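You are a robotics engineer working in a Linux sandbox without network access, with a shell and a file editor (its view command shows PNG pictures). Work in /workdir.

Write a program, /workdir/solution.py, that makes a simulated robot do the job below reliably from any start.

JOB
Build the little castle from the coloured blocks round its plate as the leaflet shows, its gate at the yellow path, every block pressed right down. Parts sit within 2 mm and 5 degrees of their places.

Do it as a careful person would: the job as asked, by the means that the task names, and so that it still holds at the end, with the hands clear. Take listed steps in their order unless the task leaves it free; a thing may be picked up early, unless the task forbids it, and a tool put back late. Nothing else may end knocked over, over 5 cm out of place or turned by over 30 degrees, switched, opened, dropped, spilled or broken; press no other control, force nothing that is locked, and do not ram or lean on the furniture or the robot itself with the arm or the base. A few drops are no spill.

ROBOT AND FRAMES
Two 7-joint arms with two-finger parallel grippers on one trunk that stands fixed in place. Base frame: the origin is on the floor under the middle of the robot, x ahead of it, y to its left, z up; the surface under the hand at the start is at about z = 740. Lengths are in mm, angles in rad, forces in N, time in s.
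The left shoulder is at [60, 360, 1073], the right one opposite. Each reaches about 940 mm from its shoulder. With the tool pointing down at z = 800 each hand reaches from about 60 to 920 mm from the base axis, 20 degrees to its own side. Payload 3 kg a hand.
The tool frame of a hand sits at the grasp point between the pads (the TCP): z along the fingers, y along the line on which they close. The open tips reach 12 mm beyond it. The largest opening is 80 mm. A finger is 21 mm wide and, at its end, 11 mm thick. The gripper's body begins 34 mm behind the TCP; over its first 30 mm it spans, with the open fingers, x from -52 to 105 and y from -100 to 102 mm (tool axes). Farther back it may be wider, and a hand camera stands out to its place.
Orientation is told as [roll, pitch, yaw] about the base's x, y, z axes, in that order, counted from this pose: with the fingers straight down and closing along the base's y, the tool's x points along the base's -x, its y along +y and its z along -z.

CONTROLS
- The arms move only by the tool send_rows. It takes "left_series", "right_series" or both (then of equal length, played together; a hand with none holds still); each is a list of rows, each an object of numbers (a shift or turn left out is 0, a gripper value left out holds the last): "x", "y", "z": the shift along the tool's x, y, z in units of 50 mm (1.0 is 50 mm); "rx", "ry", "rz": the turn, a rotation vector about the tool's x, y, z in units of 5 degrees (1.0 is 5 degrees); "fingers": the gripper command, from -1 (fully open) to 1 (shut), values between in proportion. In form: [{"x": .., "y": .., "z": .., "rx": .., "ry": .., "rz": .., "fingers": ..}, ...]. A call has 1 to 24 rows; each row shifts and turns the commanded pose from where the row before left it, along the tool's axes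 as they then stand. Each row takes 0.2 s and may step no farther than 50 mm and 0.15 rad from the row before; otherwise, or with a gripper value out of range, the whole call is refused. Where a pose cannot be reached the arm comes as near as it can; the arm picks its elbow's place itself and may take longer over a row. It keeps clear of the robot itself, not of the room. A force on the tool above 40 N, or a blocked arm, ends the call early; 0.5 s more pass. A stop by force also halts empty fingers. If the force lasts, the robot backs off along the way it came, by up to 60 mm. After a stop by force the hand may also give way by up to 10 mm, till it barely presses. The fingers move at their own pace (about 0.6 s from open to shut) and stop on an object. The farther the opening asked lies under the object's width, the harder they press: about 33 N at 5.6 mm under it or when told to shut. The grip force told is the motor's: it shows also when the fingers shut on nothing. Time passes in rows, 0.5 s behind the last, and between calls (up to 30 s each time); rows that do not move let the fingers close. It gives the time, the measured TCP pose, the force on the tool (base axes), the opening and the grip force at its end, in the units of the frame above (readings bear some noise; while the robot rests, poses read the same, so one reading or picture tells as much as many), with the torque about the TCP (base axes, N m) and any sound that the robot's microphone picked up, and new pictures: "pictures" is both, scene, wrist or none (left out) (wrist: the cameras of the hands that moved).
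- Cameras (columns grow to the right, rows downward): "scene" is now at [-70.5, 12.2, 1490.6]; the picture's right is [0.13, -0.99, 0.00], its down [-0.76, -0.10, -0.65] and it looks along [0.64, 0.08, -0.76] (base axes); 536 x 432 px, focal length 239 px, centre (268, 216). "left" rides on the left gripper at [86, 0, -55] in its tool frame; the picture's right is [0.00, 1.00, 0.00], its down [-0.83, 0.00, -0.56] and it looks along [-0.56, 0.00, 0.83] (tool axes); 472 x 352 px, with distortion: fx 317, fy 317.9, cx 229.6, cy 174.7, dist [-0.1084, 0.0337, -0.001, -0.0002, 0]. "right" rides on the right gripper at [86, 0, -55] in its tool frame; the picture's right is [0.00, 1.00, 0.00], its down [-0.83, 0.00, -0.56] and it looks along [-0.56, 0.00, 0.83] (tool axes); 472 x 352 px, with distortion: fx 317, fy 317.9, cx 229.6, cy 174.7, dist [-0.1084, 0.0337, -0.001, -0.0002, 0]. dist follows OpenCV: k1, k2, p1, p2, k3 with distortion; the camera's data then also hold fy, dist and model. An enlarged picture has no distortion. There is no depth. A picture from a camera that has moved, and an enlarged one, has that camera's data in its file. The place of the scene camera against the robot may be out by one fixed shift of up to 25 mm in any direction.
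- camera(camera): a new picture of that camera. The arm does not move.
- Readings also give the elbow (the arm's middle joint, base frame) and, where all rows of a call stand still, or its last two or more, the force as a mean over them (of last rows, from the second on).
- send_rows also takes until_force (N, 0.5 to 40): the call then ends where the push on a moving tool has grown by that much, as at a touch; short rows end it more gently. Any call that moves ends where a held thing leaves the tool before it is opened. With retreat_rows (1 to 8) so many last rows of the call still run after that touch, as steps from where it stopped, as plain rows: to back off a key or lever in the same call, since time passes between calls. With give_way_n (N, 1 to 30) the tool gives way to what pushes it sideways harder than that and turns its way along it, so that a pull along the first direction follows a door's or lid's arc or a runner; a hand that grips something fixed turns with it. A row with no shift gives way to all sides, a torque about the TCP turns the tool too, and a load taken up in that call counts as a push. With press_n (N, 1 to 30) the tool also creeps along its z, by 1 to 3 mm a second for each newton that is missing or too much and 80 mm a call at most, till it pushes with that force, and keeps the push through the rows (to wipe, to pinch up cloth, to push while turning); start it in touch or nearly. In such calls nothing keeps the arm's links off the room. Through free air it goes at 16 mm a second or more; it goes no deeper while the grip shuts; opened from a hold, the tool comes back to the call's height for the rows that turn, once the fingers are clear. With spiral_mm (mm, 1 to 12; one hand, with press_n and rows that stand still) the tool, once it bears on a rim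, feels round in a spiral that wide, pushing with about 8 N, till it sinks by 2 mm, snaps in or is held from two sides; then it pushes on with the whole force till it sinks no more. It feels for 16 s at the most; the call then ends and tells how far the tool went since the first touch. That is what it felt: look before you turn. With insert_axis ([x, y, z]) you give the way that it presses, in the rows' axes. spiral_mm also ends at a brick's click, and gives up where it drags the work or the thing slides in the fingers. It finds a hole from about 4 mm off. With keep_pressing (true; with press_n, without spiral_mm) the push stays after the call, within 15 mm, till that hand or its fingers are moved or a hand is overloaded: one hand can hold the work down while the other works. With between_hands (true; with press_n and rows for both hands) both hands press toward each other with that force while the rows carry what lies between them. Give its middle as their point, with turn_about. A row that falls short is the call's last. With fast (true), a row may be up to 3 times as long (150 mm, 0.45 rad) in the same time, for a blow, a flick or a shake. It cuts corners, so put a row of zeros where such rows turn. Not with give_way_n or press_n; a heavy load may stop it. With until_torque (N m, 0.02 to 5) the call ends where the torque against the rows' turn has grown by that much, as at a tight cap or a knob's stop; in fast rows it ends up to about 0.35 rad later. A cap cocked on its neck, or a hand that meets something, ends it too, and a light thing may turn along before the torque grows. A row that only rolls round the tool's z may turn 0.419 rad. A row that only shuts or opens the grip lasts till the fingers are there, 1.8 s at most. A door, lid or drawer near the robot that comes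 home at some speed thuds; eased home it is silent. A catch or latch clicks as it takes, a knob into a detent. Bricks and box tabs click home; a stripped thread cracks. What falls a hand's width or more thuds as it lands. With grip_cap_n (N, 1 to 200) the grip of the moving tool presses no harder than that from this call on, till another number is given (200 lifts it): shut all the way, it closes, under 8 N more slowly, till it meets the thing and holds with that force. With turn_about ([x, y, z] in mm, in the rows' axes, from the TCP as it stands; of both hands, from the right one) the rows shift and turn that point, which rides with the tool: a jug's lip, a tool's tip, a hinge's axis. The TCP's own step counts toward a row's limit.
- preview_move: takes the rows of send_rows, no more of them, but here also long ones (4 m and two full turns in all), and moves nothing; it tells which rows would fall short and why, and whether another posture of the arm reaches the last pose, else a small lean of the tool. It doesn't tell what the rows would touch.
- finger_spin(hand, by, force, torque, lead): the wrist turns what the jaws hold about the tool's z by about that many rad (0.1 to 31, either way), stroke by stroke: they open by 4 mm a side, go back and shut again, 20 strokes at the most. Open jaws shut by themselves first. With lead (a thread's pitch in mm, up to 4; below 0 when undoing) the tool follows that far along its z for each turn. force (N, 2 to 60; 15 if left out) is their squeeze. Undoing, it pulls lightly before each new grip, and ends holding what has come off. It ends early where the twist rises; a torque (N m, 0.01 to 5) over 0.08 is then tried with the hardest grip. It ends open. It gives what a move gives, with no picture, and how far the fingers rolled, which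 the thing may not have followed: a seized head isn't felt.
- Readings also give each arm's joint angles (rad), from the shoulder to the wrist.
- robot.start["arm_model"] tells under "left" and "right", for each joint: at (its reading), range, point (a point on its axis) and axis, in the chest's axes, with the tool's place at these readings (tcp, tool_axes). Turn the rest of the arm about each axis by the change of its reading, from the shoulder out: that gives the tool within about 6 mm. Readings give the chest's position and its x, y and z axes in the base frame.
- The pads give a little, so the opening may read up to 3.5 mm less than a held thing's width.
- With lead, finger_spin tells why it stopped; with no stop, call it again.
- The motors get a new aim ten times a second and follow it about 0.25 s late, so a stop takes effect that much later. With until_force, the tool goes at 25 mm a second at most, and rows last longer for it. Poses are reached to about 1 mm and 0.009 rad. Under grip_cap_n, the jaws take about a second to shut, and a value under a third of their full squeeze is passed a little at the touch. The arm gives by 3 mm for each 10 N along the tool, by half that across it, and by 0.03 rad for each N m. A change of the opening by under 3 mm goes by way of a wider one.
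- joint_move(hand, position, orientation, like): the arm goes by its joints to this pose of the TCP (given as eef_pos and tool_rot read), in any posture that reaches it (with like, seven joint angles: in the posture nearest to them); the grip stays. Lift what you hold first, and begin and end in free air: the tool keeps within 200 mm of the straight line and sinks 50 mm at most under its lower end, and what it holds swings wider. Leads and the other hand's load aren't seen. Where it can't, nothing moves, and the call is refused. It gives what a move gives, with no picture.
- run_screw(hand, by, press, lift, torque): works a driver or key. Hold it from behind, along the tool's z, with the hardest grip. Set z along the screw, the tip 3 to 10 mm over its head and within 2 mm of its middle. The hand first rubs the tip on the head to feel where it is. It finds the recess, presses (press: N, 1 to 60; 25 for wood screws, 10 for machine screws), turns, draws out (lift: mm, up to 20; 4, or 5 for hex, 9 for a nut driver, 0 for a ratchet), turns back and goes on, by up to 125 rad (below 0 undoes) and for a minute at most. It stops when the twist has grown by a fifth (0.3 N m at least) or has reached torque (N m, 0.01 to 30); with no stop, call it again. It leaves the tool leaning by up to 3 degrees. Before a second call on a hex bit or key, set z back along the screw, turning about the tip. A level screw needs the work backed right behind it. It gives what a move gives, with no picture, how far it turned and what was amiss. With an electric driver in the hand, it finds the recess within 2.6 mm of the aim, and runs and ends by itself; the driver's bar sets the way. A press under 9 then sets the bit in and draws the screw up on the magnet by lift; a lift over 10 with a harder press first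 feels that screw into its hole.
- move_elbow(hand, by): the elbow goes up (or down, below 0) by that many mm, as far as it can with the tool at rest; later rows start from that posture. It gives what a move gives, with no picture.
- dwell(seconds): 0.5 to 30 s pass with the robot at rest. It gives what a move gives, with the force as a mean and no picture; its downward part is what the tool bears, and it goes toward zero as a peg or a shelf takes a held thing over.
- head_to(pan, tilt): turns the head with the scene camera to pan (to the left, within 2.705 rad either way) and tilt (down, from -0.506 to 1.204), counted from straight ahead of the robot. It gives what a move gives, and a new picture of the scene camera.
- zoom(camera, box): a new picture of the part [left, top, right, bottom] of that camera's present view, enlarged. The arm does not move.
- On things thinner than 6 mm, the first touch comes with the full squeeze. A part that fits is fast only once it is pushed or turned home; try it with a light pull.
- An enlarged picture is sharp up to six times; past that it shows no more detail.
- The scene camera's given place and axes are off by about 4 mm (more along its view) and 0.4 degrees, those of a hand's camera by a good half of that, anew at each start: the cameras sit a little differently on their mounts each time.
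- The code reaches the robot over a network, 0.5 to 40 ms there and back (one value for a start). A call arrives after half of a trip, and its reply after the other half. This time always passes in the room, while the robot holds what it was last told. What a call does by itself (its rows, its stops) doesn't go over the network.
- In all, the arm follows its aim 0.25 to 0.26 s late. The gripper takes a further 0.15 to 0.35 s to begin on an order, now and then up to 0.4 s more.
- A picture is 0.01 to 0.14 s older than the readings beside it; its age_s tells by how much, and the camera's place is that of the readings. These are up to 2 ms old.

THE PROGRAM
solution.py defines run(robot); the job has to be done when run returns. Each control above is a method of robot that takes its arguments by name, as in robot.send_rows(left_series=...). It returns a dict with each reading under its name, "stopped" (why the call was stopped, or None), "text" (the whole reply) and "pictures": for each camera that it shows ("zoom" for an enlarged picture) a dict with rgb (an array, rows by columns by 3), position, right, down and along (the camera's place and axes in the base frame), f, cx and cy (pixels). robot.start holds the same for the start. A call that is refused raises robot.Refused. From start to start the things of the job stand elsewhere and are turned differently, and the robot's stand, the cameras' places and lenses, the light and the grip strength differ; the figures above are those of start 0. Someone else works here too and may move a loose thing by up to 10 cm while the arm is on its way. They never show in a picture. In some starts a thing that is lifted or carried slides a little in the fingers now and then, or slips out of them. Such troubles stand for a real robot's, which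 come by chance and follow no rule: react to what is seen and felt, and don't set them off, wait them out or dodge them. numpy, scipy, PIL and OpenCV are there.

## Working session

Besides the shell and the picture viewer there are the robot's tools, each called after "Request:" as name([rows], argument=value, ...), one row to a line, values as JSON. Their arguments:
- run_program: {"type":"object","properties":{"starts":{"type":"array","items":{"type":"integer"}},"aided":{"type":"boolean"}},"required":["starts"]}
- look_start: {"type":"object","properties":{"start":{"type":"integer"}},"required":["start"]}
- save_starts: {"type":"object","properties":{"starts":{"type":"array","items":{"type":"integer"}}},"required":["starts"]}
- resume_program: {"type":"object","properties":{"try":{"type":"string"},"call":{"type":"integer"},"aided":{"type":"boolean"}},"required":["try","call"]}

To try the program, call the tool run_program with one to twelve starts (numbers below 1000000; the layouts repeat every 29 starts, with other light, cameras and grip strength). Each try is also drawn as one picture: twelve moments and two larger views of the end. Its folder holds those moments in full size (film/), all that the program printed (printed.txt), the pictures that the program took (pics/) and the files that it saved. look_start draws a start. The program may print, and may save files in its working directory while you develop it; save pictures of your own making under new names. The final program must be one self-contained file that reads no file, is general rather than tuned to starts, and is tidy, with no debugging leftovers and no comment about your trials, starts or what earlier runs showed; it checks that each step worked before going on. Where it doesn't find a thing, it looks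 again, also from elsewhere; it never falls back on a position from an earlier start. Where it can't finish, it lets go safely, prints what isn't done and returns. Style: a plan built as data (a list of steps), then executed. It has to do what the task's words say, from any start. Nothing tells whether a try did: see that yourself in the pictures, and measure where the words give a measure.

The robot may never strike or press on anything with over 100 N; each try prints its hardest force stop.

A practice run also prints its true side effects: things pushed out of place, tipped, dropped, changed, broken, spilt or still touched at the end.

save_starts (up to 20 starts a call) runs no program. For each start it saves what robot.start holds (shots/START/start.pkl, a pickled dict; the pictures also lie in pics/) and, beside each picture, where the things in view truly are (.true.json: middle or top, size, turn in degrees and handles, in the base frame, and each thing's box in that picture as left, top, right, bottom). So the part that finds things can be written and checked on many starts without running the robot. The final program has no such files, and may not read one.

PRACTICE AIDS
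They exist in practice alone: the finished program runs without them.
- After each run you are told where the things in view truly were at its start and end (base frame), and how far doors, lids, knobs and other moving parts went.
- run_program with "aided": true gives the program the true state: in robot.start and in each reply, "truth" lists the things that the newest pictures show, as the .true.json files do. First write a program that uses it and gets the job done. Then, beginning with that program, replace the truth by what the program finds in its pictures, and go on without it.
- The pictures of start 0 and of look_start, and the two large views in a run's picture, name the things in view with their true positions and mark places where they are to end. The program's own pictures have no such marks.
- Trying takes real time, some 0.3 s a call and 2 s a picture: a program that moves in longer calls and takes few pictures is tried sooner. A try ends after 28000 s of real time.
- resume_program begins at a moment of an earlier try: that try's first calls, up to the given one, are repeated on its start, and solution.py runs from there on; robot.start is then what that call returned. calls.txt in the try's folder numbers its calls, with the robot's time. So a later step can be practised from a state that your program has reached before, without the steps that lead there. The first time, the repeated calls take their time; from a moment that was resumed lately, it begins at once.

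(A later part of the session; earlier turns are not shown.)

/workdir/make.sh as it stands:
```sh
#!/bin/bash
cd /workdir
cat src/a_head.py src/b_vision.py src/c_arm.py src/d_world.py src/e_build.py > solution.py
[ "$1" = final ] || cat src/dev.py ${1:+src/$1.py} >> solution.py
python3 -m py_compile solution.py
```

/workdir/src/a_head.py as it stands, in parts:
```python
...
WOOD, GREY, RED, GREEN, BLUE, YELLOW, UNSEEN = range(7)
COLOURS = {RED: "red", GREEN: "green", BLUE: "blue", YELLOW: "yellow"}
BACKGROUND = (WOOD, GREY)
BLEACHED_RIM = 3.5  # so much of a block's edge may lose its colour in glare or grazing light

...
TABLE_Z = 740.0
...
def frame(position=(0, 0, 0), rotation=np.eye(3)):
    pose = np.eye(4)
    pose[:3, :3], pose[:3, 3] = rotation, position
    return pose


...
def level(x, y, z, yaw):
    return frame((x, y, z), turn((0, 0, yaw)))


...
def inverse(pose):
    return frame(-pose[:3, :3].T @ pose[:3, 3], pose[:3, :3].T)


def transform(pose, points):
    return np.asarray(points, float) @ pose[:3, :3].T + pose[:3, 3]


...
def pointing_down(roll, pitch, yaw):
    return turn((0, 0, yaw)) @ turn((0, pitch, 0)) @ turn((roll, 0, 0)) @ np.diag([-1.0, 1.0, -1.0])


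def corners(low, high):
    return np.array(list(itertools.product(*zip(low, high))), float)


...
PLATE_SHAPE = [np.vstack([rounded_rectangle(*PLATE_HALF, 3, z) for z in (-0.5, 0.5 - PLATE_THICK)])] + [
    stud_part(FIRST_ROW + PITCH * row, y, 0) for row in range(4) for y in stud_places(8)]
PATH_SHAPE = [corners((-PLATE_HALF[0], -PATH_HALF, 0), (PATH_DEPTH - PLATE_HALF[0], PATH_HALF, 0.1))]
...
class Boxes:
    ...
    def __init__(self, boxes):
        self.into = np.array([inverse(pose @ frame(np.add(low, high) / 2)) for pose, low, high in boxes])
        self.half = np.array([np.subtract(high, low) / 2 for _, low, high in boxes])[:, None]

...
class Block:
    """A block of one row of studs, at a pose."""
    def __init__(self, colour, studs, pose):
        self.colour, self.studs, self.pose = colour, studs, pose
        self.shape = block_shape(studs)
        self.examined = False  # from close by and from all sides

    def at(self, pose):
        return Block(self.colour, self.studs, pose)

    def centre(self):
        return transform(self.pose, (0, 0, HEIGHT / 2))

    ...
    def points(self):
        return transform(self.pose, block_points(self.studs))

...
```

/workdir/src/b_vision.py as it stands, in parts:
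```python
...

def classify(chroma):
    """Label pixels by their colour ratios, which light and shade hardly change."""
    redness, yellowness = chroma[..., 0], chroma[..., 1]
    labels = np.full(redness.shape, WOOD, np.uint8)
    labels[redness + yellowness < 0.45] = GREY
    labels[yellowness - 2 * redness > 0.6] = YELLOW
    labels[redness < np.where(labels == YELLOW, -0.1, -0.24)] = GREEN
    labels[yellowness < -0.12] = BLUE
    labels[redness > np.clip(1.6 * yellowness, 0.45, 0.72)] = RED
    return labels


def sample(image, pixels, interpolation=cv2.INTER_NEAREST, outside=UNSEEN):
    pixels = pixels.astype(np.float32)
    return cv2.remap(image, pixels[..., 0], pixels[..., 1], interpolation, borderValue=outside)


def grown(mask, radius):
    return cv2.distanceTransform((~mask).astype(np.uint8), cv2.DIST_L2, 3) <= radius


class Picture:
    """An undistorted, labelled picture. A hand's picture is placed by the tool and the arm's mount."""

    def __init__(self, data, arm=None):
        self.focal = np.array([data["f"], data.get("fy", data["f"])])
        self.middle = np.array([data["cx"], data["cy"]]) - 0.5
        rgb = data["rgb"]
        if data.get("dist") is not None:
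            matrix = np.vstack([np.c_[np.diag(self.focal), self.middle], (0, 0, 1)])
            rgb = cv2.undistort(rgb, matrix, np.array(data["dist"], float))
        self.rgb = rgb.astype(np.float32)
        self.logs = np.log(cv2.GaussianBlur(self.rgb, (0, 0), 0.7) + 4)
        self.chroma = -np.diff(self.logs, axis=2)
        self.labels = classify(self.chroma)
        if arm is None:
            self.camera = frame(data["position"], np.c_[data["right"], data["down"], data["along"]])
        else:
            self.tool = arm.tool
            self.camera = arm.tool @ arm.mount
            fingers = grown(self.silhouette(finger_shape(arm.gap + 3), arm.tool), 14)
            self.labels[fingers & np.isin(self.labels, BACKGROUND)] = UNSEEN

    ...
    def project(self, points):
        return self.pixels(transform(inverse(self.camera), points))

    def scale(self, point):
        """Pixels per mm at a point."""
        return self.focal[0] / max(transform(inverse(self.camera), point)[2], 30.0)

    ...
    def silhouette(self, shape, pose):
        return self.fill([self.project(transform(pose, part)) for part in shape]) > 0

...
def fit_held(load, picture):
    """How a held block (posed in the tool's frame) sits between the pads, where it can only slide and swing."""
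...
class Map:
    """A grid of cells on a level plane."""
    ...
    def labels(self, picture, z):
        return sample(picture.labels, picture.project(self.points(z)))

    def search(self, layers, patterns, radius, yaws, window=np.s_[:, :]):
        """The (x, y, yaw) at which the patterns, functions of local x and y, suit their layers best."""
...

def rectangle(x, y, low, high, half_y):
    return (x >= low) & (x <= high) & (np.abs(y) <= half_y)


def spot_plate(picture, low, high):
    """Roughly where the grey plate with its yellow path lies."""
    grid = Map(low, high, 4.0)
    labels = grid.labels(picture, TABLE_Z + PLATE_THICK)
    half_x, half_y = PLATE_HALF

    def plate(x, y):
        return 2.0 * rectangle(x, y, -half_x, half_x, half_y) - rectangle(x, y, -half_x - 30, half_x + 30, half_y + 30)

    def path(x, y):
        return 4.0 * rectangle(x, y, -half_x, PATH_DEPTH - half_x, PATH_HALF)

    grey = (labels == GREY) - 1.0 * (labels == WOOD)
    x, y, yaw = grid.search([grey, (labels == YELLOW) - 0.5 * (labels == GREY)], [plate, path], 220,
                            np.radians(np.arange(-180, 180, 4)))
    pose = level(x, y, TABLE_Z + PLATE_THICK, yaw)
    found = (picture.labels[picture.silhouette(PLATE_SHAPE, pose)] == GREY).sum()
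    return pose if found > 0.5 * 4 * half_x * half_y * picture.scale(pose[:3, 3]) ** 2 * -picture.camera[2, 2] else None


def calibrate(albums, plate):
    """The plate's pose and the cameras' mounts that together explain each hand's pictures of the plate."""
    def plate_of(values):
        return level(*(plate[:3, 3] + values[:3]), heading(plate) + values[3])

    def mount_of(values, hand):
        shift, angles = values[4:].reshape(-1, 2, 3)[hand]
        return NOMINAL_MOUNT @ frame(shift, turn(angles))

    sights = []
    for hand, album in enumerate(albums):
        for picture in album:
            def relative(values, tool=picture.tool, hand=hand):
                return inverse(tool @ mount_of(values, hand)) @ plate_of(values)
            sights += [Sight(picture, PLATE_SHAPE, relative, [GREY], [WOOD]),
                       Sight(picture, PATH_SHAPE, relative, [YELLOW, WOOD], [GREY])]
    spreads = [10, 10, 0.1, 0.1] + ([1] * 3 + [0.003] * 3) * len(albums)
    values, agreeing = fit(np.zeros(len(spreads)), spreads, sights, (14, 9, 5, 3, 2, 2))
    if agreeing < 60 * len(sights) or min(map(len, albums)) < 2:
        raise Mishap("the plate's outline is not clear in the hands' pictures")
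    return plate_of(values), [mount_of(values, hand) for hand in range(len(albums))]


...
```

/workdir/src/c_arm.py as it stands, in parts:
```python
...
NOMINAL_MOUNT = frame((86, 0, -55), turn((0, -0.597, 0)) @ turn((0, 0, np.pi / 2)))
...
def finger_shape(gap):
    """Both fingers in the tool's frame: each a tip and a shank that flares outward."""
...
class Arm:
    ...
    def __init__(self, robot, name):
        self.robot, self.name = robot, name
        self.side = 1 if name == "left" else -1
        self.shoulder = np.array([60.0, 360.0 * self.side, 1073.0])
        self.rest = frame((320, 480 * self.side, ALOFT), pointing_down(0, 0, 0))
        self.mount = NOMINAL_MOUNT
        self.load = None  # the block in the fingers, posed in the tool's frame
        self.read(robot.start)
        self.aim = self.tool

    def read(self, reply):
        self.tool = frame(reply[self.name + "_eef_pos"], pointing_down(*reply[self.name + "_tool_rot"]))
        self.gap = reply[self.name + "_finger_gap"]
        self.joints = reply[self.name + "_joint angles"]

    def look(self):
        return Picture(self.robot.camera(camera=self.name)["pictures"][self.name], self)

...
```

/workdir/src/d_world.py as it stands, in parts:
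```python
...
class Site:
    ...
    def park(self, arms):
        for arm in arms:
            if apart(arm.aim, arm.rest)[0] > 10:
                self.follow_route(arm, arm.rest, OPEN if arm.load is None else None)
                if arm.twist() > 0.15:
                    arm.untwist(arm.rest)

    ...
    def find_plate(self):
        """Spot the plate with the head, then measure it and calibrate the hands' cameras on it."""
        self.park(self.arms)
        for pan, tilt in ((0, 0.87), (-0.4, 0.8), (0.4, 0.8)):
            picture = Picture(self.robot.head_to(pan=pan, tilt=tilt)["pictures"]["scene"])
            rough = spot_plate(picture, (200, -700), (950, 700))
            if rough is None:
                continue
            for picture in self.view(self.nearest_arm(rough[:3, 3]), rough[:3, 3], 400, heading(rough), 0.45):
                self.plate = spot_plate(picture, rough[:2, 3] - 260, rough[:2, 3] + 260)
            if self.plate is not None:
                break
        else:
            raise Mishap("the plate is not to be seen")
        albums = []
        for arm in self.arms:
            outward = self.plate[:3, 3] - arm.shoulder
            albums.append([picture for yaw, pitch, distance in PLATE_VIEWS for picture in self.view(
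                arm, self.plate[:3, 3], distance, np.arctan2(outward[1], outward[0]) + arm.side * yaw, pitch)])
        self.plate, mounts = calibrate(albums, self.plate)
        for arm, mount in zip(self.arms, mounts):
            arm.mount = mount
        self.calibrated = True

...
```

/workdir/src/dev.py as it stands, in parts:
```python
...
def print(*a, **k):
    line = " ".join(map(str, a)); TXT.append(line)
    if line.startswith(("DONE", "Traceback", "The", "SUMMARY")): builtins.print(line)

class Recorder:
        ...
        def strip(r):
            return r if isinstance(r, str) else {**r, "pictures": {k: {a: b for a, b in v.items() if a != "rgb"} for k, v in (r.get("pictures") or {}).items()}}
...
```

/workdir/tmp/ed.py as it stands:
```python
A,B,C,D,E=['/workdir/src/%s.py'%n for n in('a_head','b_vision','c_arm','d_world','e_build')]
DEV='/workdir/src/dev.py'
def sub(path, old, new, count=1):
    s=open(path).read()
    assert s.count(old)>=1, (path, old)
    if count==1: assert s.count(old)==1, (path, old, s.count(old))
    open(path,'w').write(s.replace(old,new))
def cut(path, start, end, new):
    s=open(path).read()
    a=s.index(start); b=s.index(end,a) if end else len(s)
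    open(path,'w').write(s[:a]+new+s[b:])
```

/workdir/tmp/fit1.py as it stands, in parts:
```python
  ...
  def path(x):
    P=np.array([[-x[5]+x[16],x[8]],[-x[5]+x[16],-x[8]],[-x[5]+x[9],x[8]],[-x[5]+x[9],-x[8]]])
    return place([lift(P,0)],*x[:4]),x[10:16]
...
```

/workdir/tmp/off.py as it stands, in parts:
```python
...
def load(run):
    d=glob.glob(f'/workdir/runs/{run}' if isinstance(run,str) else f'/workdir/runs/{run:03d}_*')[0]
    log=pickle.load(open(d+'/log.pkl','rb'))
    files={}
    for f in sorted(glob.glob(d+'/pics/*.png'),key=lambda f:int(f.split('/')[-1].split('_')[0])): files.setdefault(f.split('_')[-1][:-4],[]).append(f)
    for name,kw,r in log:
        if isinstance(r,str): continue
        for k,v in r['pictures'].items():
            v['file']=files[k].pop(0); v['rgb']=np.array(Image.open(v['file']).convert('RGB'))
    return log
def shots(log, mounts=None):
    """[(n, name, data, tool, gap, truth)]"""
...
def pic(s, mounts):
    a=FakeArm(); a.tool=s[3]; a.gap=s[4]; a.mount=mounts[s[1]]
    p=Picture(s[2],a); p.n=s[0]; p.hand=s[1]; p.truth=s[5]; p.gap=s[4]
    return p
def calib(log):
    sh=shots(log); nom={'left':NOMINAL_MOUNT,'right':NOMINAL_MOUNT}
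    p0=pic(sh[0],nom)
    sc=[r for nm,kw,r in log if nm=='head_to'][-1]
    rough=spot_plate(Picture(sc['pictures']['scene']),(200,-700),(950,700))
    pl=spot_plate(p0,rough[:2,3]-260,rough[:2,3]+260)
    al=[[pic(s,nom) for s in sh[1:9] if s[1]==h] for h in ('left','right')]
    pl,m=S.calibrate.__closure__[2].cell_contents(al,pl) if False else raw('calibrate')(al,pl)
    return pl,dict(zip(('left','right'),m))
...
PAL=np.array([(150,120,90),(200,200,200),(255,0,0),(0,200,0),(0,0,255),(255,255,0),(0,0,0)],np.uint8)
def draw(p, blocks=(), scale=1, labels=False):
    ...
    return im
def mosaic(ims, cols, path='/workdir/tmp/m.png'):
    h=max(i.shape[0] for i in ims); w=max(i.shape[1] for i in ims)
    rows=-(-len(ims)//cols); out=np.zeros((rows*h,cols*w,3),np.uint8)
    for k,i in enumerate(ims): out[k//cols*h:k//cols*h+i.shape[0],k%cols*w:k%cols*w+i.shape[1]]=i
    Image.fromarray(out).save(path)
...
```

```bash
cd /workdir; cp -r src tmp/src_v4; cat > tmp/e1.py <<'E'
import sys; sys.path.insert(0,'/workdir/tmp')
from ed import *
sub(A,'BLEACHED_RIM = 3.5 ','WOOD_CHROMA = (0.17, 0.48)  # redness and yellowness of the table in white light\nBLEACHED_RIM = 3.5 ')
sub(B,'''def classify(chroma):
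    """Label pixels by their colour ratios, which light and shade hardly change."""
''','''def classify(chroma, clipped):
    """Label pixels by their colour ratios, which light and shade hardly change. Clipped ones lack some red."""
''')
sub(B,'''    labels[yellowness < -0.12] = BLUE
''','''    labels[clipped & (labels != YELLOW) & (yellowness > 0.17)] = WOOD
    labels[yellowness < -0.12] = BLUE
''')
sub(B,'''    def __init__(self, data, arm=None):
''','''    def __init__(self, data, gains=(1, 1, 1), arm=None):
''')
sub(B,'''        self.rgb = rgb.astype(np.float32)
''','''        self.clipped = rgb[..., 0] > 249
        self.rgb = rgb * np.array(gains, np.float32)
''')
sub(B,'classify(self.chroma)','classify(self.chroma, self.clipped)')
sub(B,'''def rectangle(x, y, low''','''def white_balance(data):
    """The gains that give the table its usual colour in a picture of it."""
    picture = Picture(data)
    pixels = picture.project(Map((380, -450), (850, 450), 4.0).points(TABLE_Z))
    usable = sample(np.uint8(~picture.clipped), pixels, outside=0) > 0
    chroma = sample(picture.chroma, pixels)[usable]
    wood = np.median(chroma[chroma.sum(1) >= np.percentile(chroma.sum(1), 30)], 0)
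    for _ in range(4):
        distances = np.linalg.norm(chroma - wood, axis=1)
        wood = np.median(chroma[distances < distances.min() + 0.12], 0)
    redness, yellowness = wood - WOOD_CHROMA
    return np.exp([-redness, 0, yellowness])


def rectangle(x, y, low''')
sub(C,'''        self.mount = NOMINAL_MOUNT
''','''        self.mount = NOMINAL_MOUNT
        self.gains = white_balance(robot.start["pictures"][name])
''')
sub(C,'["pictures"][self.name], self)','["pictures"][self.name], self.gains, self)')
sub(D,'''        self.park(self.arms)
        for pan, tilt in ((0, 0.87), (-0.4, 0.8), (0.4, 0.8)):
            picture = Picture(self.robot.head_to(pan=pan, tilt=tilt)["pictures"]["scene"])
            rough = spot_plate(picture, (200, -700), (950, 700))
''','''        self.plate = None
        self.park(self.arms)
        gains = white_balance(self.robot.start["pictures"]["scene"])
        for pan, tilt in ((0, 0.87), (-0.4, 0.8), (0.4, 0.8)):
            picture = Picture(self.robot.head_to(pan=pan, tilt=tilt)["pictures"]["scene"], gains)
            rough = spot_plate(picture, (250, -600), (950, 600))
''')
cut(B,'''    found = (picture.labels[picture.silhouette(PLATE_SHAPE''','''

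def calibrate''','''    for shape, label in ((PLATE_SHAPE, GREY), (PATH_SHAPE, YELLOW)):
        shown = picture.labels[picture.silhouette(shape, pose)]
        if (shown == label).sum() <= 0.3 * len(shown):
            return None
    return pose
''')
sub('/workdir/tmp/off.py','''    p=Picture(s[2],a); p.n''','''    p=Picture(s[2],s[2].get('gains',(1,1,1)),a); p.n''')
sub('/workdir/tmp/off.py','''    return log
''','''    gains={k:white_balance(v) for k,v in log[0][2]['pictures'].items()}
    for name,kw,r in log:
        if not isinstance(r,str):
            for k,v in r['pictures'].items(): v['gains']=gains[k]
    return log
''')
sub('/workdir/tmp/off.py',"Picture(sc['pictures']['scene'])","Picture(sc['pictures']['scene'],sc['pictures']['scene']['gains'])")
E
python3 tmp/e1.py; ./make.sh; cat > tmp/cast2.py <<'E'
import sys; sys.path.insert(0,'/workdir/tmp')
from off import *
import os
np.set_printoptions(precision=2,suppress=True,linewidth=220)
starts=sorted(int(s) for s in os.listdir('/workdir/shots'))
out=[]
for s in starts:
    st=pickle.load(open(f'/workdir/shots/{s}/start.pkl','rb'))
    for k,cam in enumerate(('scene','left','right')):
        d=st['pictures'][cam]; g=white_balance(d); p=Picture(d,g)
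        px=p.project(Map((400,-400),(800,400),4.0).points(TABLE_Z))
        lab=sample(p.labels,px); ch=sample(p.chroma,px); rgb=sample(p.rgb,px)
        grey=ch[(lab==GREY)]
        gray=cv2.cvtColor(d['rgb'],cv2.COLOR_RGB2GRAY).astype(np.float32)
        noise=np.median(np.abs(gray-cv2.medianBlur(gray,3))[gray>30]+np.abs(gray-cv2.GaussianBlur(gray,(0,0),1))[gray>30])
        sharp=np.percentile(np.abs(cv2.GaussianBlur(gray,(0,0),0.7)-cv2.GaussianBlur(gray,(0,0),1.4)),99.5)/np.percentile(np.abs(cv2.GaussianBlur(gray,(0,0),3)-cv2.GaussianBlur(gray,(0,0),6)),99.5)
        ok=np.nan
        if cam=='scene':
            r=spot_plate(p,(250,-600),(950,600)); ok=np.nan if r is None else r[0,3]
        out.append([s,k,-np.log(g[0]),np.log(g[2]),(lab==WOOD).sum()/(lab!=UNSEEN).sum(),np.median(rgb[lab==WOOD][:,1]),sample(np.uint8(p.clipped),px,outside=0).sum()/(lab!=UNSEEN).sum(),*(np.median(grey,0) if len(grey)>300 else (np.nan,)*2),noise,sharp,ok])
out=np.array(out); np.save('/workdir/tmp/cast2.npy',out)
print('s cam da db woodshare G clip greya greyb noise sharp platex')
for k in range(3): print(np.nanpercentile(out[out[:,1]==k],[0,1,5,50,95,99,100],axis=0))
print('plate not spotted',out[(out[:,1]==0)&np.isnan(out[:,-1]),0])
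h=out[out[:,1]>0]
for c,name in ((2,'da'),(3,'db'),(4,'wood'),(5,'G'),(6,'clip'),(9,'noise'),(10,'sharp')):
    o=np.argsort(h[:,c]); print(name,[(int(r[0]),int(r[1]),round(r[c],2)) for r in h[o[[0,1,2,-3,-2,-1]]].tolist()])
E
time python3 tmp/cast2.py
```

```text
Still running in the background as job /tmp/bash_jobs.1000/8c29475f64f0 (pid 3484).
```

```bash
cat /tmp/bash_jobs.1000/8c29475f64f0/std*
```

```text
numpy/lib/_nanfunctions_impl.py:1617: RuntimeWarning: All-NaN slice encountered
  return fnb._ureduce(a,

real	13m33.916s
user	12m53.752s
sys	0m4.651s
s cam da db woodshare G clip greya greyb noise sharp platex
[[  0.     0.    -0.08  -0.1    0.5   84.     0.    -0.05   0.12   1.35   0.62 426.  ]
 [  1.79   0.    -0.06  -0.09   0.51  92.     0.    -0.05   0.12   1.36   0.64 434.  ]
 [  8.95   0.    -0.04  -0.06   0.52 100.     0.    -0.04   0.12   1.4    0.66 446.  ]
 [384.5    0.     0.01   0.     0.6  124.     0.    -0.03   0.13   1.53   0.77 526.  ]
 [503.05   0.     0.06   0.06   0.65 154.15   0.    -0.     0.15   1.65   0.92 610.  ]
 [510.21   0.     0.09   0.09   0.66 178.73   0.05   0.01   0.16   1.67   0.94 618.  ]
 [512.     0.     0.22   0.14   0.67 196.     0.17   0.01   0.17   1.72   0.96 618.  ]]
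[[  0.     1.    -0.11  -0.12   0.56  79.     0.    -0.07   0.08   0.64   0.42    nan]
 [  1.79   1.    -0.06  -0.08   0.57  83.     0.    -0.05   0.12   0.7    0.43    nan]
 [  8.95   1.    -0.04  -0.06   0.59  96.95   0.    -0.05   0.12   0.83   0.45    nan]
 [384.5    1.     0.01  -0.     0.68 125.5    0.    -0.02   0.13   1.19   0.58    nan]
 [503.05   1.     0.06   0.06   0.8  159.15   0.     0.03   0.16   1.51   0.73    nan]
 [510.21   1.     0.08   0.08   0.85 174.     0.     0.05   0.18   1.59   0.76    nan]
 [512.     1.     0.09   0.08   0.88 229.     0.5    0.08   0.2    1.67   0.83    nan]]
[[  0.     2.    -0.16  -0.14   0.37  74.     0.    -0.05   0.11   1.03   0.41    nan]
 [  1.79   2.    -0.08  -0.1    0.41  87.16   0.    -0.05   0.12   1.17   0.43    nan]
 [  8.95   2.    -0.06  -0.07   0.43  93.95   0.    -0.05   0.12   1.3    0.44    nan]
 [384.5    2.     0.    -0.     0.54 123.5    0.    -0.03   0.13   1.52   0.6     nan]
 [503.05   2.     0.05   0.06   0.75 161.1    0.     0.01   0.15   1.74   0.77    nan]
 [510.21   2.     0.07   0.08   0.82 173.63   0.03   0.02   0.19   1.79   0.79    nan]
 [512.     2.     0.1    0.12   0.85 185.     0.05   0.03   0.2    1.89   0.86    nan]]
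plate not spotted []
da [(304, 2, -0.16), (296, 1, -0.11), (498, 2, -0.09), (419, 1, 0.09), (446, 1, 0.09), (414, 2, 0.1)]
db [(333, 2, -0.14), (333, 1, -0.12), (417, 2, -0.11), (470, 1, 0.08), (504, 2, 0.08), (380, 2, 0.12)]
wood [(500, 2, 0.37), (483, 2, 0.39), (467, 2, 0.41), (13, 2, 0.85), (414, 1, 0.86), (299, 1, 0.88)]
G [(295, 2, 74.0), (500, 1, 79.0), (6, 1, 83.0), (352, 2, 176.0), (479, 2, 185.0), (336, 1, 229.0)]
clip [(417, 2, 0.0), (424, 2, 0.0), (424, 1, 0.0), (352, 2, 0.04), (476, 2, 0.05), (336, 1, 0.5)]
noise [(380, 1, 0.64), (299, 1, 0.68), (414, 1, 0.71), (305, 2, 1.79), (419, 2, 1.81), (447, 2, 1.89)]
sharp [(422, 2, 0.41), (4, 1, 0.42), (510, 1, 0.43), (366, 2, 0.81), (497, 1, 0.83), (453, 2, 0.86)]
```

```bash
cd /workdir; cat > tmp/hist.py <<'E'
import sys; sys.path.insert(0,'/workdir/tmp')
from off import *
np.set_printoptions(precision=2,suppress=True,linewidth=220)
N={'one':1,'two':2,'thr':3,'fou':4}
H={k:np.zeros((200,200)) for k in range(7)}
def add(k,ch,w):
    H[k]+=w*np.histogram2d(ch[:,1],ch[:,0],200,[(-1.2,1.8),(-1.2,1.8)])[0]
for run in sys.argv[1:]:
    log=load(run)
    pl,mounts=calib(log)
    for s in shots(log)[1::2]:
        p=pic(s,mounts)
        t=s[5]; t=t['things'] if isinstance(t,dict) else t
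        bl=[Block(0,N[x['name'][:3]],level(*(np.array(x['centre'])-(0,0,29)),np.radians(x['yaw']))) for x in t or [] if 'stud' in x['name'] and not x.get('tilt')]
        sil=[p.silhouette(b.shape,b.pose) for b in bl]
        fing=grown(p.silhouette(finger_shape(p.gap+3),p.tool),14)
        allb=np.sum(sil,0) if sil else np.zeros(p.labels.shape)
        for b,m in zip(bl,sil):
            m=~grown(~m,3+1.5*p.scale(b.centre()))&~grown(allb>1,3)&~fing
            if m.sum()<100: continue
            c=np.bincount(p.labels[m],minlength=7); k=RED+c[RED:UNSEEN].argmax()
            if c[k]>0.3*m.sum(): add(k,p.chroma[m],1/p.scale(b.centre())**2)
        if s[0]<70:
            m=~grown(~p.silhouette(PLATE_SHAPE[:1],pl),4)&~grown(allb>0,6)&~fing&~grown(p.silhouette(PATH_SHAPE,pl),5)
            add(GREY,p.chroma[m],1)
            m=p.silhouette([corners((-120,-400,-9),(200,400,-9))],pl)&~grown(allb>0,6)&~fing&~grown(p.silhouette(PLATE_SHAPE,pl),5)
            add(WOOD,p.chroma[m],1)
pickle.dump(H,open('/workdir/tmp/H.pkl','wb'))
E
time python3 tmp/hist.py 021_start88 021_start91 021_start93 021_start94 021_start96 021_start97 021_start99 021_start100 021_start101 021_start102 021_start103
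cat > tmp/hist2.py <<'E'
import sys; sys.path.insert(0,'/workdir/tmp')
from off import *
H=pickle.load(open('/workdir/tmp/H.pkl','rb'))
ax=np.linspace(-1.2,1.8,200,endpoint=False)+0.0075
ch=np.stack(np.meshgrid(ax,ax),-1).astype(np.float32)
lab=classify(ch,np.zeros((200,200),bool))
ims=[]
for k in range(6):
    h=H[k]/H[k].sum()
    print(k,[round(h[lab==j].sum(),4) for j in range(6)])
    v=np.clip((np.log10(h+1e-9)+6)/4.5,0,1)
    im=(PAL[lab]*0.25+v[...,None]*190).astype(np.uint8)
    im=cv2.resize(im[::-1],None,fx=3,fy=3,interpolation=cv2.INTER_NEAREST)
    for t in np.arange(-1,1.8,0.5):
        u=int((t+1.2)*200); cv2.putText(im,'%.1f'%t,(u-12,595),0,0.4,(255,255,255)); cv2.putText(im,'%.1f'%t,(0,600-u),0,0.4,(255,255,255))
    ims.append(im)
mosaic(ims,3)
E
python3 tmp/hist2.py
```

```text
0 [np.float64(0.9648), np.float64(0.0306), np.float64(0.0046), np.float64(0.0), np.float64(0.0), np.float64(0.0)]
1 [np.float64(0.0048), np.float64(0.9951), np.float64(0.0), np.float64(0.0), np.float64(0.0), np.float64(0.0)]
2 [np.float64(0.0359), np.float64(0.0078), np.float64(0.9562), np.float64(0.0), np.float64(0.0), np.float64(0.0001)]
3 [np.float64(0.0013), np.float64(0.0032), np.float64(0.0002), np.float64(0.9824), np.float64(0.0), np.float64(0.0129)]
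4 [np.float64(0.0001), np.float64(0.0307), np.float64(0.0), np.float64(0.0), np.float64(0.969), np.float64(0.0002)]
5 [np.float64(0.043), np.float64(0.0016), np.float64(0.0), np.float64(0.0), np.float64(0.0), np.float64(0.9554)]
real	2m49.219s
user	2m36.254s
sys	0m2.797s
```

View /workdir/tmp/m.png

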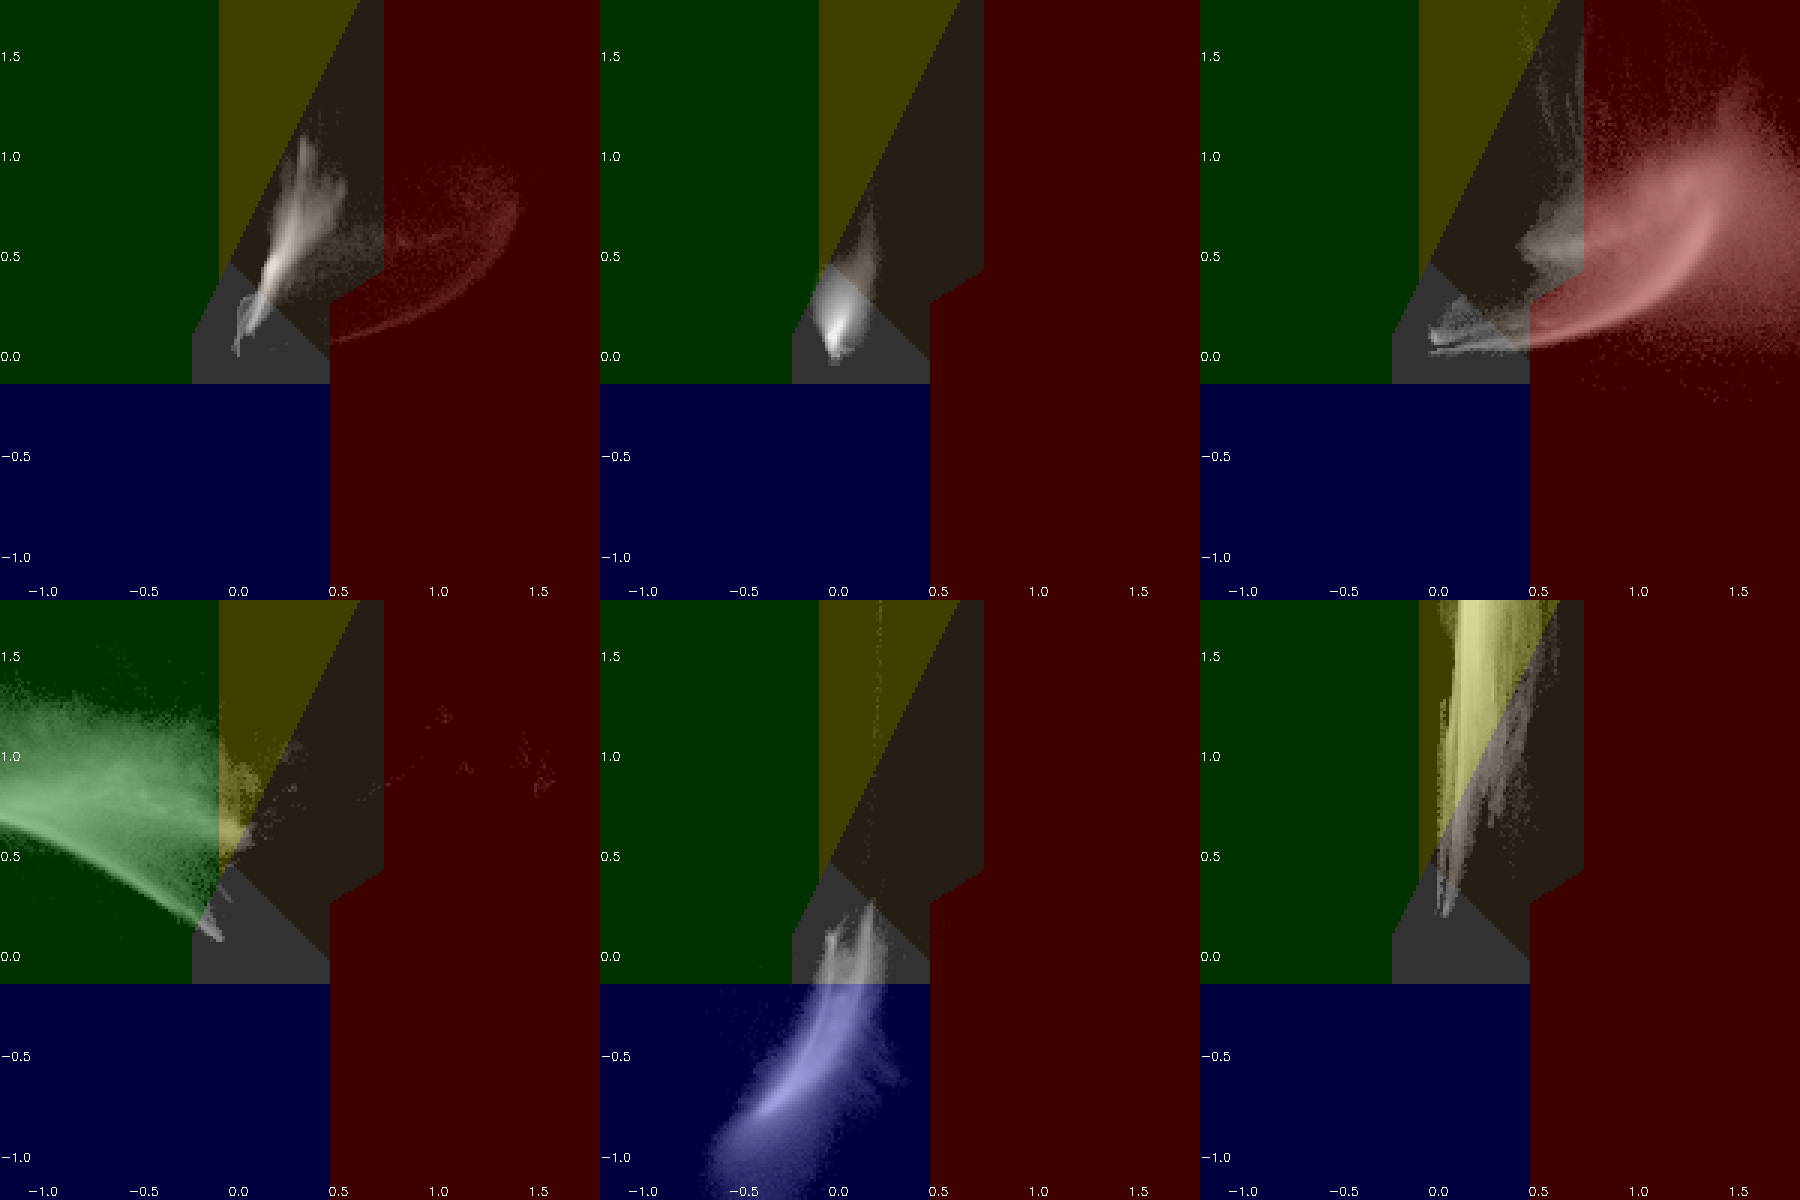

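```bash
cd /workdir; cat > tmp/t25.py <<'E'
import sys; sys.path.insert(0,'/workdir/tmp')
from off import *
np.set_printoptions(precision=3,suppress=True,linewidth=220)
nom={'left':NOMINAL_MOUNT,'right':NOMINAL_MOUNT}
for run in '021_start88 021_start91 021_start93 021_start94 021_start96 021_start97 021_start99 021_start100 021_start101 021_start102 021_start103'.split():
    log=load(run); res=[]; sh=shots(log)
    for s in sh[::3]:
        p=pic(s,nom)
        m=~grown(~p.silhouette(finger_shape(p.gap+3),p.tool),8)
        a,b=p.chroma[m].T
        res.append([(b<-0.12).mean(),(b<np.clip(0.8*a-0.08,-0.1,-0.01)).mean(),(b<np.clip(0.8*a-0.1,-0.1,-0.03)).mean(),np.percentile(b,1)])
    res=np.array(res); print(run,np.median(res,0),np.percentile(res,90,axis=0))
    print('   scene', spot_plate(Picture(log[0][2]['pictures']['scene'],log[0][2]['pictures']['scene']['gains']),(250,-600),(950,600))[:2,3], open(f'/workdir/runs/{run}/dev.txt').read().split('plate ')[1][:40])
o=np.load('/workdir/tmp/cast2.npy'); o=o[o[:,1]==0]
for l in range(20): print(l, o[o[:,0]%29==l,-1])
E
python3 tmp/t25.py
```

```text
021_start88 [0.    0.    0.    0.073] [0.026 0.027 0.027 0.147]
   scene [482.  -8.] [488.24  -9.63 749.  ] yaw -0.10 (rough 
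021_start91 [0.    0.    0.    0.106] [0.009 0.009 0.009 0.145]
   scene [610. -68.] [588.32 -59.95 749.11] yaw 0.03 (rough [
021_start93 [0.    0.    0.    0.074] [0.025 0.028 0.027 0.116]
   scene [482.   0.] [488.37  -9.54 749.01] yaw 0.16 (rough [
021_start94 [0.    0.    0.    0.061] [0.025 0.026 0.026 0.177]
   scene [ 486. -164.] [ 488.31 -159.63  749.03] yaw 0.07 (roug
021_start96 [0.    0.    0.    0.092] [0.015 0.023 0.021 0.173]
   scene [ 530. -112.] [ 538.41 -109.57  749.  ] yaw 0.15 (roug
021_start97 [0.    0.    0.    0.056] [0.028 0.029 0.029 0.117]
   scene [ 582. -104.] [ 588.48 -109.68  749.04] yaw 0.05 (roug
021_start99 [0.    0.    0.    0.113] [0.013 0.013 0.013 0.139]
   scene [578. -52.] [588.38 -59.74 749.07] yaw -0.20 (rough 
021_start100 [0.    0.    0.    0.088] [0.025 0.026 0.026 0.139]
   scene [494. -96.] [ 488.44 -109.77  749.04] yaw 0.03 (roug
021_start101 [0.    0.    0.    0.083] [0.    0.    0.    0.133]
   scene [ 542. -104.] [ 538.41 -109.83  749.04] yaw -0.08 (rou
021_start102 [0.    0.    0.    0.072] [0.036 0.039 0.037 0.114]
   scene [606. -20.] [588.3   -9.66 749.11] yaw 0.09 (rough [
021_start103 [0.    0.    0.    0.108] [0.009 0.014 0.012 0.175]
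   scene [530. -72.] [538.37 -60.01 749.12] yaw -0.05 (rough 
0 [494. 510. 474. 486. 478. 494. 506. 486. 490.]
1 [494. 486. 510. 474. 490. 502. 506. 506. 506.]
2 [510. 498. 474. 486. 490. 494. 470. 478. 506.]
3 [478. 498. 478. 506. 498. 502. 502. 478. 510.]
4 [590. 606. 602. 602. 598. 586. 606. 598. 590.]
5 [442. 446. 458. 466. 446. 446. 434. 426. 434.]
6 [510. 478. 490. 482. 498. 490. 486. 490. 486.]
7 [502. 506. 486. 482. 478. 482. 494. 490. 506.]
8 [486. 510. 486. 494. 486. 490. 482. 482. 502.]
9 [546. 530. 558. 526. 554. 534. 526. 542. 558. 554.]
10 [602. 610. 598. 606. 618. 586. 578. 590. 586.]
11 [610. 602. 606. 602. 594. 578. 582. 590. 606.]
12 [574. 594. 590. 594. 582. 606. 614. 578. 574.]
13 [482. 474. 482. 510. 498. 502. 486. 506. 510.]
14 [558. 554. 538. 534. 538. 530. 554. 530. 546.]
15 [618. 610. 610. 618. 590. 590. 602. 606. 610.]
16 [546. 558. 534. 542. 558. 530. 542. 554. 538.]
17 [574. 586. 586. 586. 610. 590. 598. 606. 594.]
18 [450. 442. 450. 454. 434. 454. 434. 462.]
19 [602. 590. 594. 586. 590. 606. 606. 582. 582.]
```

```bash
cd /workdir; python3 - <<'E'
import re,glob,numpy as np
np.set_printoptions(precision=2,suppress=True)
D=[]
for f in sorted(glob.glob('runs/021_*/dev.txt')):
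    for l in open(f):
        m=re.search(r'#(\d+) load (\w+) shift \[(.*?)\] pitch (\S+) \| truth \S+ d=\[(.*?)\]',l)
        if m:
            d=np.array(m[5].split(),float); D.append(d)
            if np.abs(d).max()>1.6 or np.abs(np.array(m[3].split(),float)).max()>2.5: print(f[5:-8],l.strip()[:150])
D=np.array(D); print(len(D),np.median(D,0),np.percentile(np.abs(D),90,axis=0))
E
cat > tmp/t26.py <<'E'
import sys; sys.path.insert(0,'/workdir/tmp')
from off import *
ims=[]
for run,n in (('021_start88',147),('021_start97',220),('021_start101',292),('021_start93',82)):
    log=load(run); pl,mounts=calib(log)
    s=min(shots(log),key=lambda s:abs(s[0]-n))
    p=pic(s,mounts); ims+=[draw(p),draw(p,labels=True)]
mosaic(ims,4)
E
python3 tmp/t26.py
```

```text
021_start100 #468 load True shift [ 0.57  0.   13.8 ] pitch 8.7 | truth one-s d=[-2.6  0.2 99.8] dyaw 0.5 tilt 0
021_start100 #472 load True shift [0.53 0.   7.17] pitch -8.0 | truth one-s d=[  2.4  -0.9 108.3] dyaw 0.4 tilt 0
021_start101 #561 load True shift [ 0.21 -0.   -0.3 ] pitch 0.1 | truth one-s d=[  0.9   0.1 118.7] dyaw -0.1 tilt 0
021_start102 #120 load True shift [0.33 0.   1.39] pitch -0.3 | truth three d=[-1.7  0.2  0.3] dyaw -0.3 tilt 0
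021_start102 #612 load True shift [ 0.44 -0.    0.12] pitch 0.1 | truth one-s d=[ -0.9  -0.3 114.7] dyaw 0.2 tilt 0
021_start103 #508 load True shift [0.17 0.   0.02] pitch -0.1 | truth one-s d=[  1.    0.7 114.6] dyaw -0.3 tilt 0
021_start88 #546 load True shift [ 0.06  0.   -0.  ] pitch -0.4 | truth one-s d=[  0.5  -0.3 114.8] dyaw -0.4 tilt 0
021_start91 #64 load True shift [-1.49  0.    1.66] pitch -0.6 | truth two-s d=[ 0.2 -0.2 -2. ] dyaw 0.2 tilt 0
021_start91 #171 load True shift [-1.31  0.    1.48] pitch 0.4 | truth three d=[-0.5  0.3 -1.9] dyaw -0.9 tilt 0
021_start91 #327 load True shift [-1.06  0.    2.55] pitch 0.1 | truth two-s d=[ 0.1 -0.2 -2.4] dyaw 0.1 tilt 1
021_start91 #405 load True shift [-1.29  0.    1.92] pitch -0.5 | truth two-s d=[-0.2  0.5 -1.9] dyaw 0.2 tilt 0
021_start91 #459 load True shift [-0.69  0.    1.67] pitch -0.7 | truth one-s d=[-0.3 -0.4 -2. ] dyaw 0.5 tilt 0
021_start91 #496 load True shift [-1.45  0.    1.52] pitch 0.2 | truth two-s d=[-0.5  0.5 -1.8] dyaw 0.3 tilt 1
021_start91 #545 load True shift [-0.01  0.    0.01] pitch -0.1 | truth one-s d=[ -0.9   0.1 115.5] dyaw 0.4 tilt 0
021_start93 #82 load True shift [-6.74  0.    8.66] pitch 0.6 | truth one-s d=[ 5.1  3.3 -8.8] dyaw 0.1 tilt 0
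021_start93 #557 load True shift [-0.19 -0.   -0.5 ] pitch -0.1 | truth one-s d=[  2.    0.3 115.2] dyaw 0.1 tilt 0
021_start94 #525 load True shift [ 0.41  0.   -0.68] pitch -0.5 | truth one-s d=[ -0.5  -0.6 114.6] dyaw 0.2 tilt 0
021_start96 #81 load True shift [ 0.6   0.   -0.42] pitch -0.3 | truth three d=[-1.9  0.4  0.1] dyaw 0.4 tilt 0
021_start97 #281 load True shift [-1.27  0.    2.88] pitch 0.3 | truth two-s d=[ 2.1 -0.5 -2.9] dyaw -0.1 tilt 0
021_start97 #546 load True shift [ 0.25 -0.    0.26] pitch 0.3 | truth one-s d=[  0.1   1.  112.8] dyaw -0.4 tilt 0
021_start99 #503 load True shift [-0.26  0.    0.23] pitch -0.1 | truth one-s d=[  0.8  -0.6 114.5] dyaw 0.1 tilt 0
225 [-0.1  0.   0. ] [0.8  0.86 1.26]
```

View /workdir/tmp/m.png

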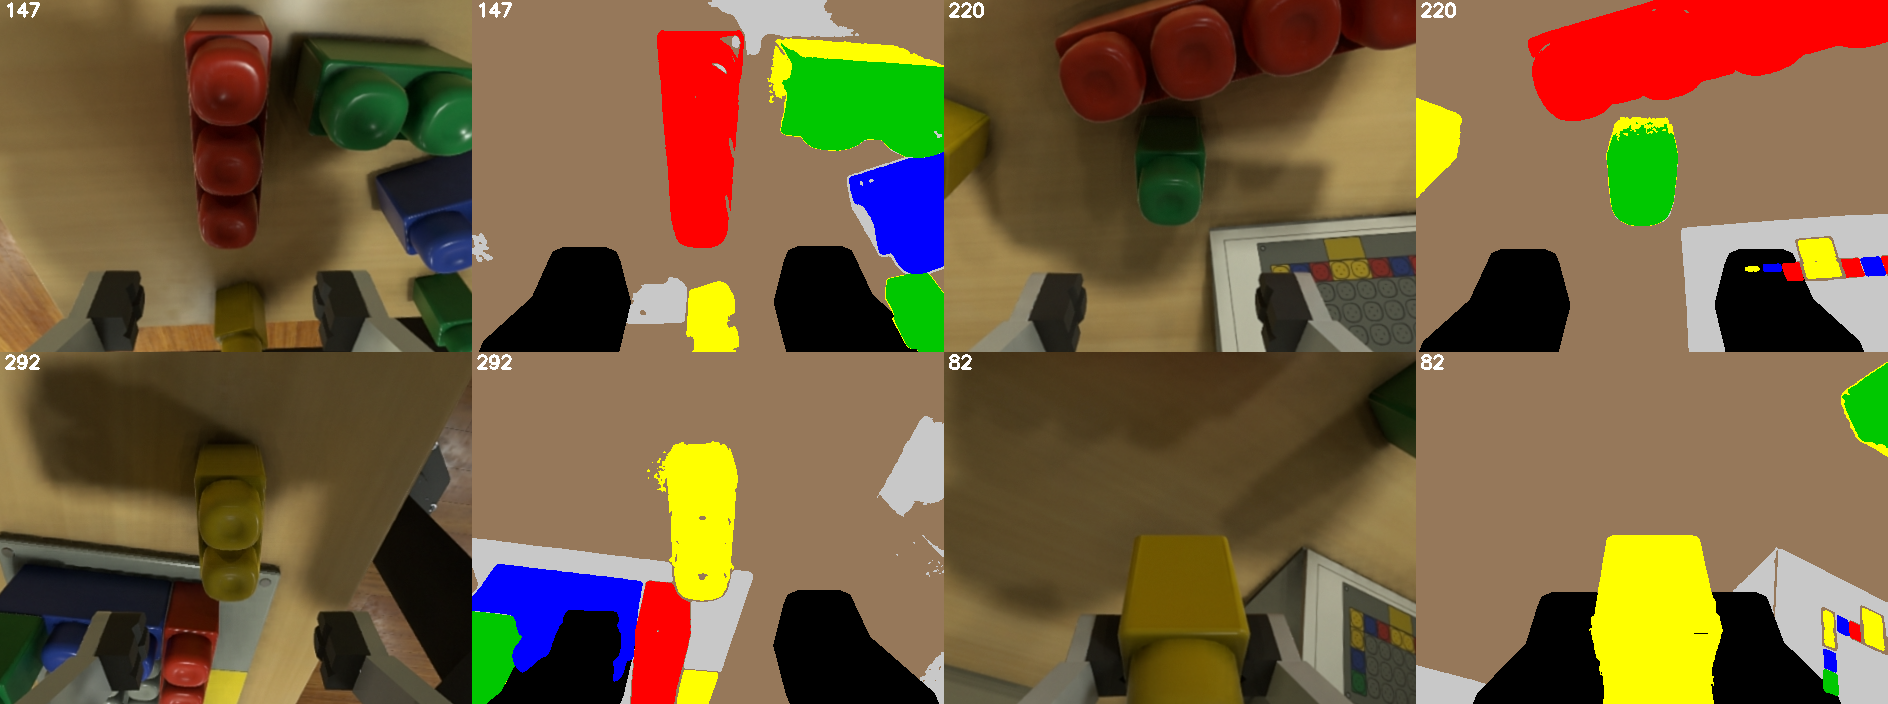

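```bash
cd /workdir; cat > tmp/e2.py <<'E'
import sys; sys.path.insert(0,'/workdir/tmp')
from ed import *
sub(B,'labels[yellowness < -0.12] = BLUE','labels[yellowness < np.clip(0.8 * redness - 0.08, -0.1, -0.01)] = BLUE')
E
python3 tmp/e2.py; ./make.sh; cat > tmp/mkheld.py <<'E'
import sys; sys.path.insert(0,'/workdir/tmp')
from off import *
import re
N={'one':1,'two':2,'thr':3,'fou':4}
cases=[]
for run in sys.argv[2:]:
    log=load(run); pl,mounts=calib(log); sh={s[0]:s for s in shots(log)}
    cur=None
    for l in open(f'/workdir/runs/{run}/dev.txt'):
        m=re.search(r'(FINAL|s) (left|right) ([a-z]+)(\d) c=.*grasp \[(.*?)\] lean (\d+)/',l)
        if m: cur=({v:k for k,v in COLOURS.items()}[m[3]],int(m[4]),np.array(m[5].split(),float),int(m[6]))
        m=re.search(r'#(\d+) load',l)
        if m and cur[3]==0:
            s=sh[int(m[1])]; t=s[5]; t=t['things'] if isinstance(t,dict) else t
            t=min([x for x in t if 'stud' in x['name']],key=lambda x:np.linalg.norm(np.array(x['centre'])-s[3][:3,3]))
            c=transform(inverse(s[3]),t['centre'])
            if np.linalg.norm(c)>50: c=None
            if s[4]>40 or abs(cur[2][2]-36)>1: continue
            cases.append((run,s[:5]+(None,),mounts,cur,c,t.get('tilt')))
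pickle.dump(cases,open(sys.argv[1],'wb')); print(len(cases))
E
python3 tmp/mkheld.py tmp/held21.pkl 021_start88 021_start91 021_start93 021_start94 021_start96 021_start97 021_start99 021_start100 021_start101 021_start102 021_start103
cat > tmp/t27.py <<'E'
import sys; sys.path.insert(0,'/workdir/tmp')
from off import *
cases=pickle.load(open('/workdir/tmp/held21.pkl','rb'))
ims=[]
for run,s,mounts,cur,c,tilt in cases:
    if (run[-3:],s[0]) in (('100',468),('100',472),('t91',327),('t97',281),('t93',82),('t96',412)):
        p=pic(s,mounts); ld=Block(cur[0],cur[1],inverse(frame(cur[2],pointing_down(0,0,0))))
        f=fit_held(ld,p)
        ims+=[draw(p,[ld.at(p.tool@ld.pose)])[100:,100:380],draw(p,[f.at(p.tool@f.pose)] if f else [])[100:,100:380]]
        print(run,s[0],f and (f.centre()-ld.centre()).round(1))
mosaic([cv2.resize(i,None,fx=1.7,fy=1.7) for i in ims],4)
E
python3 tmp/t27.py; grep -A12 "#46[0-9] load" runs/021_start100/dev.txt | cut -c1-200
```

```text
220
021_start91 327 [-2.3  0.   0.2]
021_start93 82 [-6.5  0.   8.1]
021_start96 412 [-0.4  0.  -0.9]
021_start97 281 [-1.3  0.   0.1]
021_start100 468 [ 1.   0.  13.8]
021_start100 472 [ 0.8  0.  14. ]
  #468 load True shift [ 0.57  0.   13.8 ] pitch 8.7 | truth one-s d=[-2.6  0.2 99.8] dyaw 0.5 tilt 0
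   #470 t=923.9 right 8 rows {'until_force': 6} -> [448.   6. 985.] [-0.005, -0.148, 0.007] F=[-0.7  0.4  1.4] gap 26.8 elbow z 1388 | stopped in row 8 (right hand): touch
  #472 load True shift [0.53 0.   7.17] pitch -8.0 | truth one-s d=[  2.4  -0.9 108.3] dyaw 0.4 tilt 0
   #474 t=928.8 right 8 rows {'until_force': 6} -> [450.2   5.2 990.8] [0.003, -0.012, 0.004] F=[-0.3 -1.  -0.8] gap 26.8 elbow z 1385 | 
   #477 t=935.2 right 23 rows {'until_force': 16.0} -> [450.7   7.3 964.7] [0.005, -0.01, 0.004] F=[ 0.4 -0.5  0.5] gap 26.7 elbow z 1378 | stopped in row 20 (right hand): touch
  #477 release red1 c=[451.5   7.4 937.6] yaw -179.8
   #481 t=943.0 right 19 rows {'until_force': 22.0} -> [451.2   5.7 978.8] [-0.002, 0.0, -0.003] F=[0.7 0.2 1.8] gap 0.0 elbow z 1380 | stopped in row 17 (right hand): touch
  #483 tamp [-0.2]
SUMMARY mishaps 0, not done 0
DONE calls 484 sim 950 s real 1236 s cpu 110 s
```

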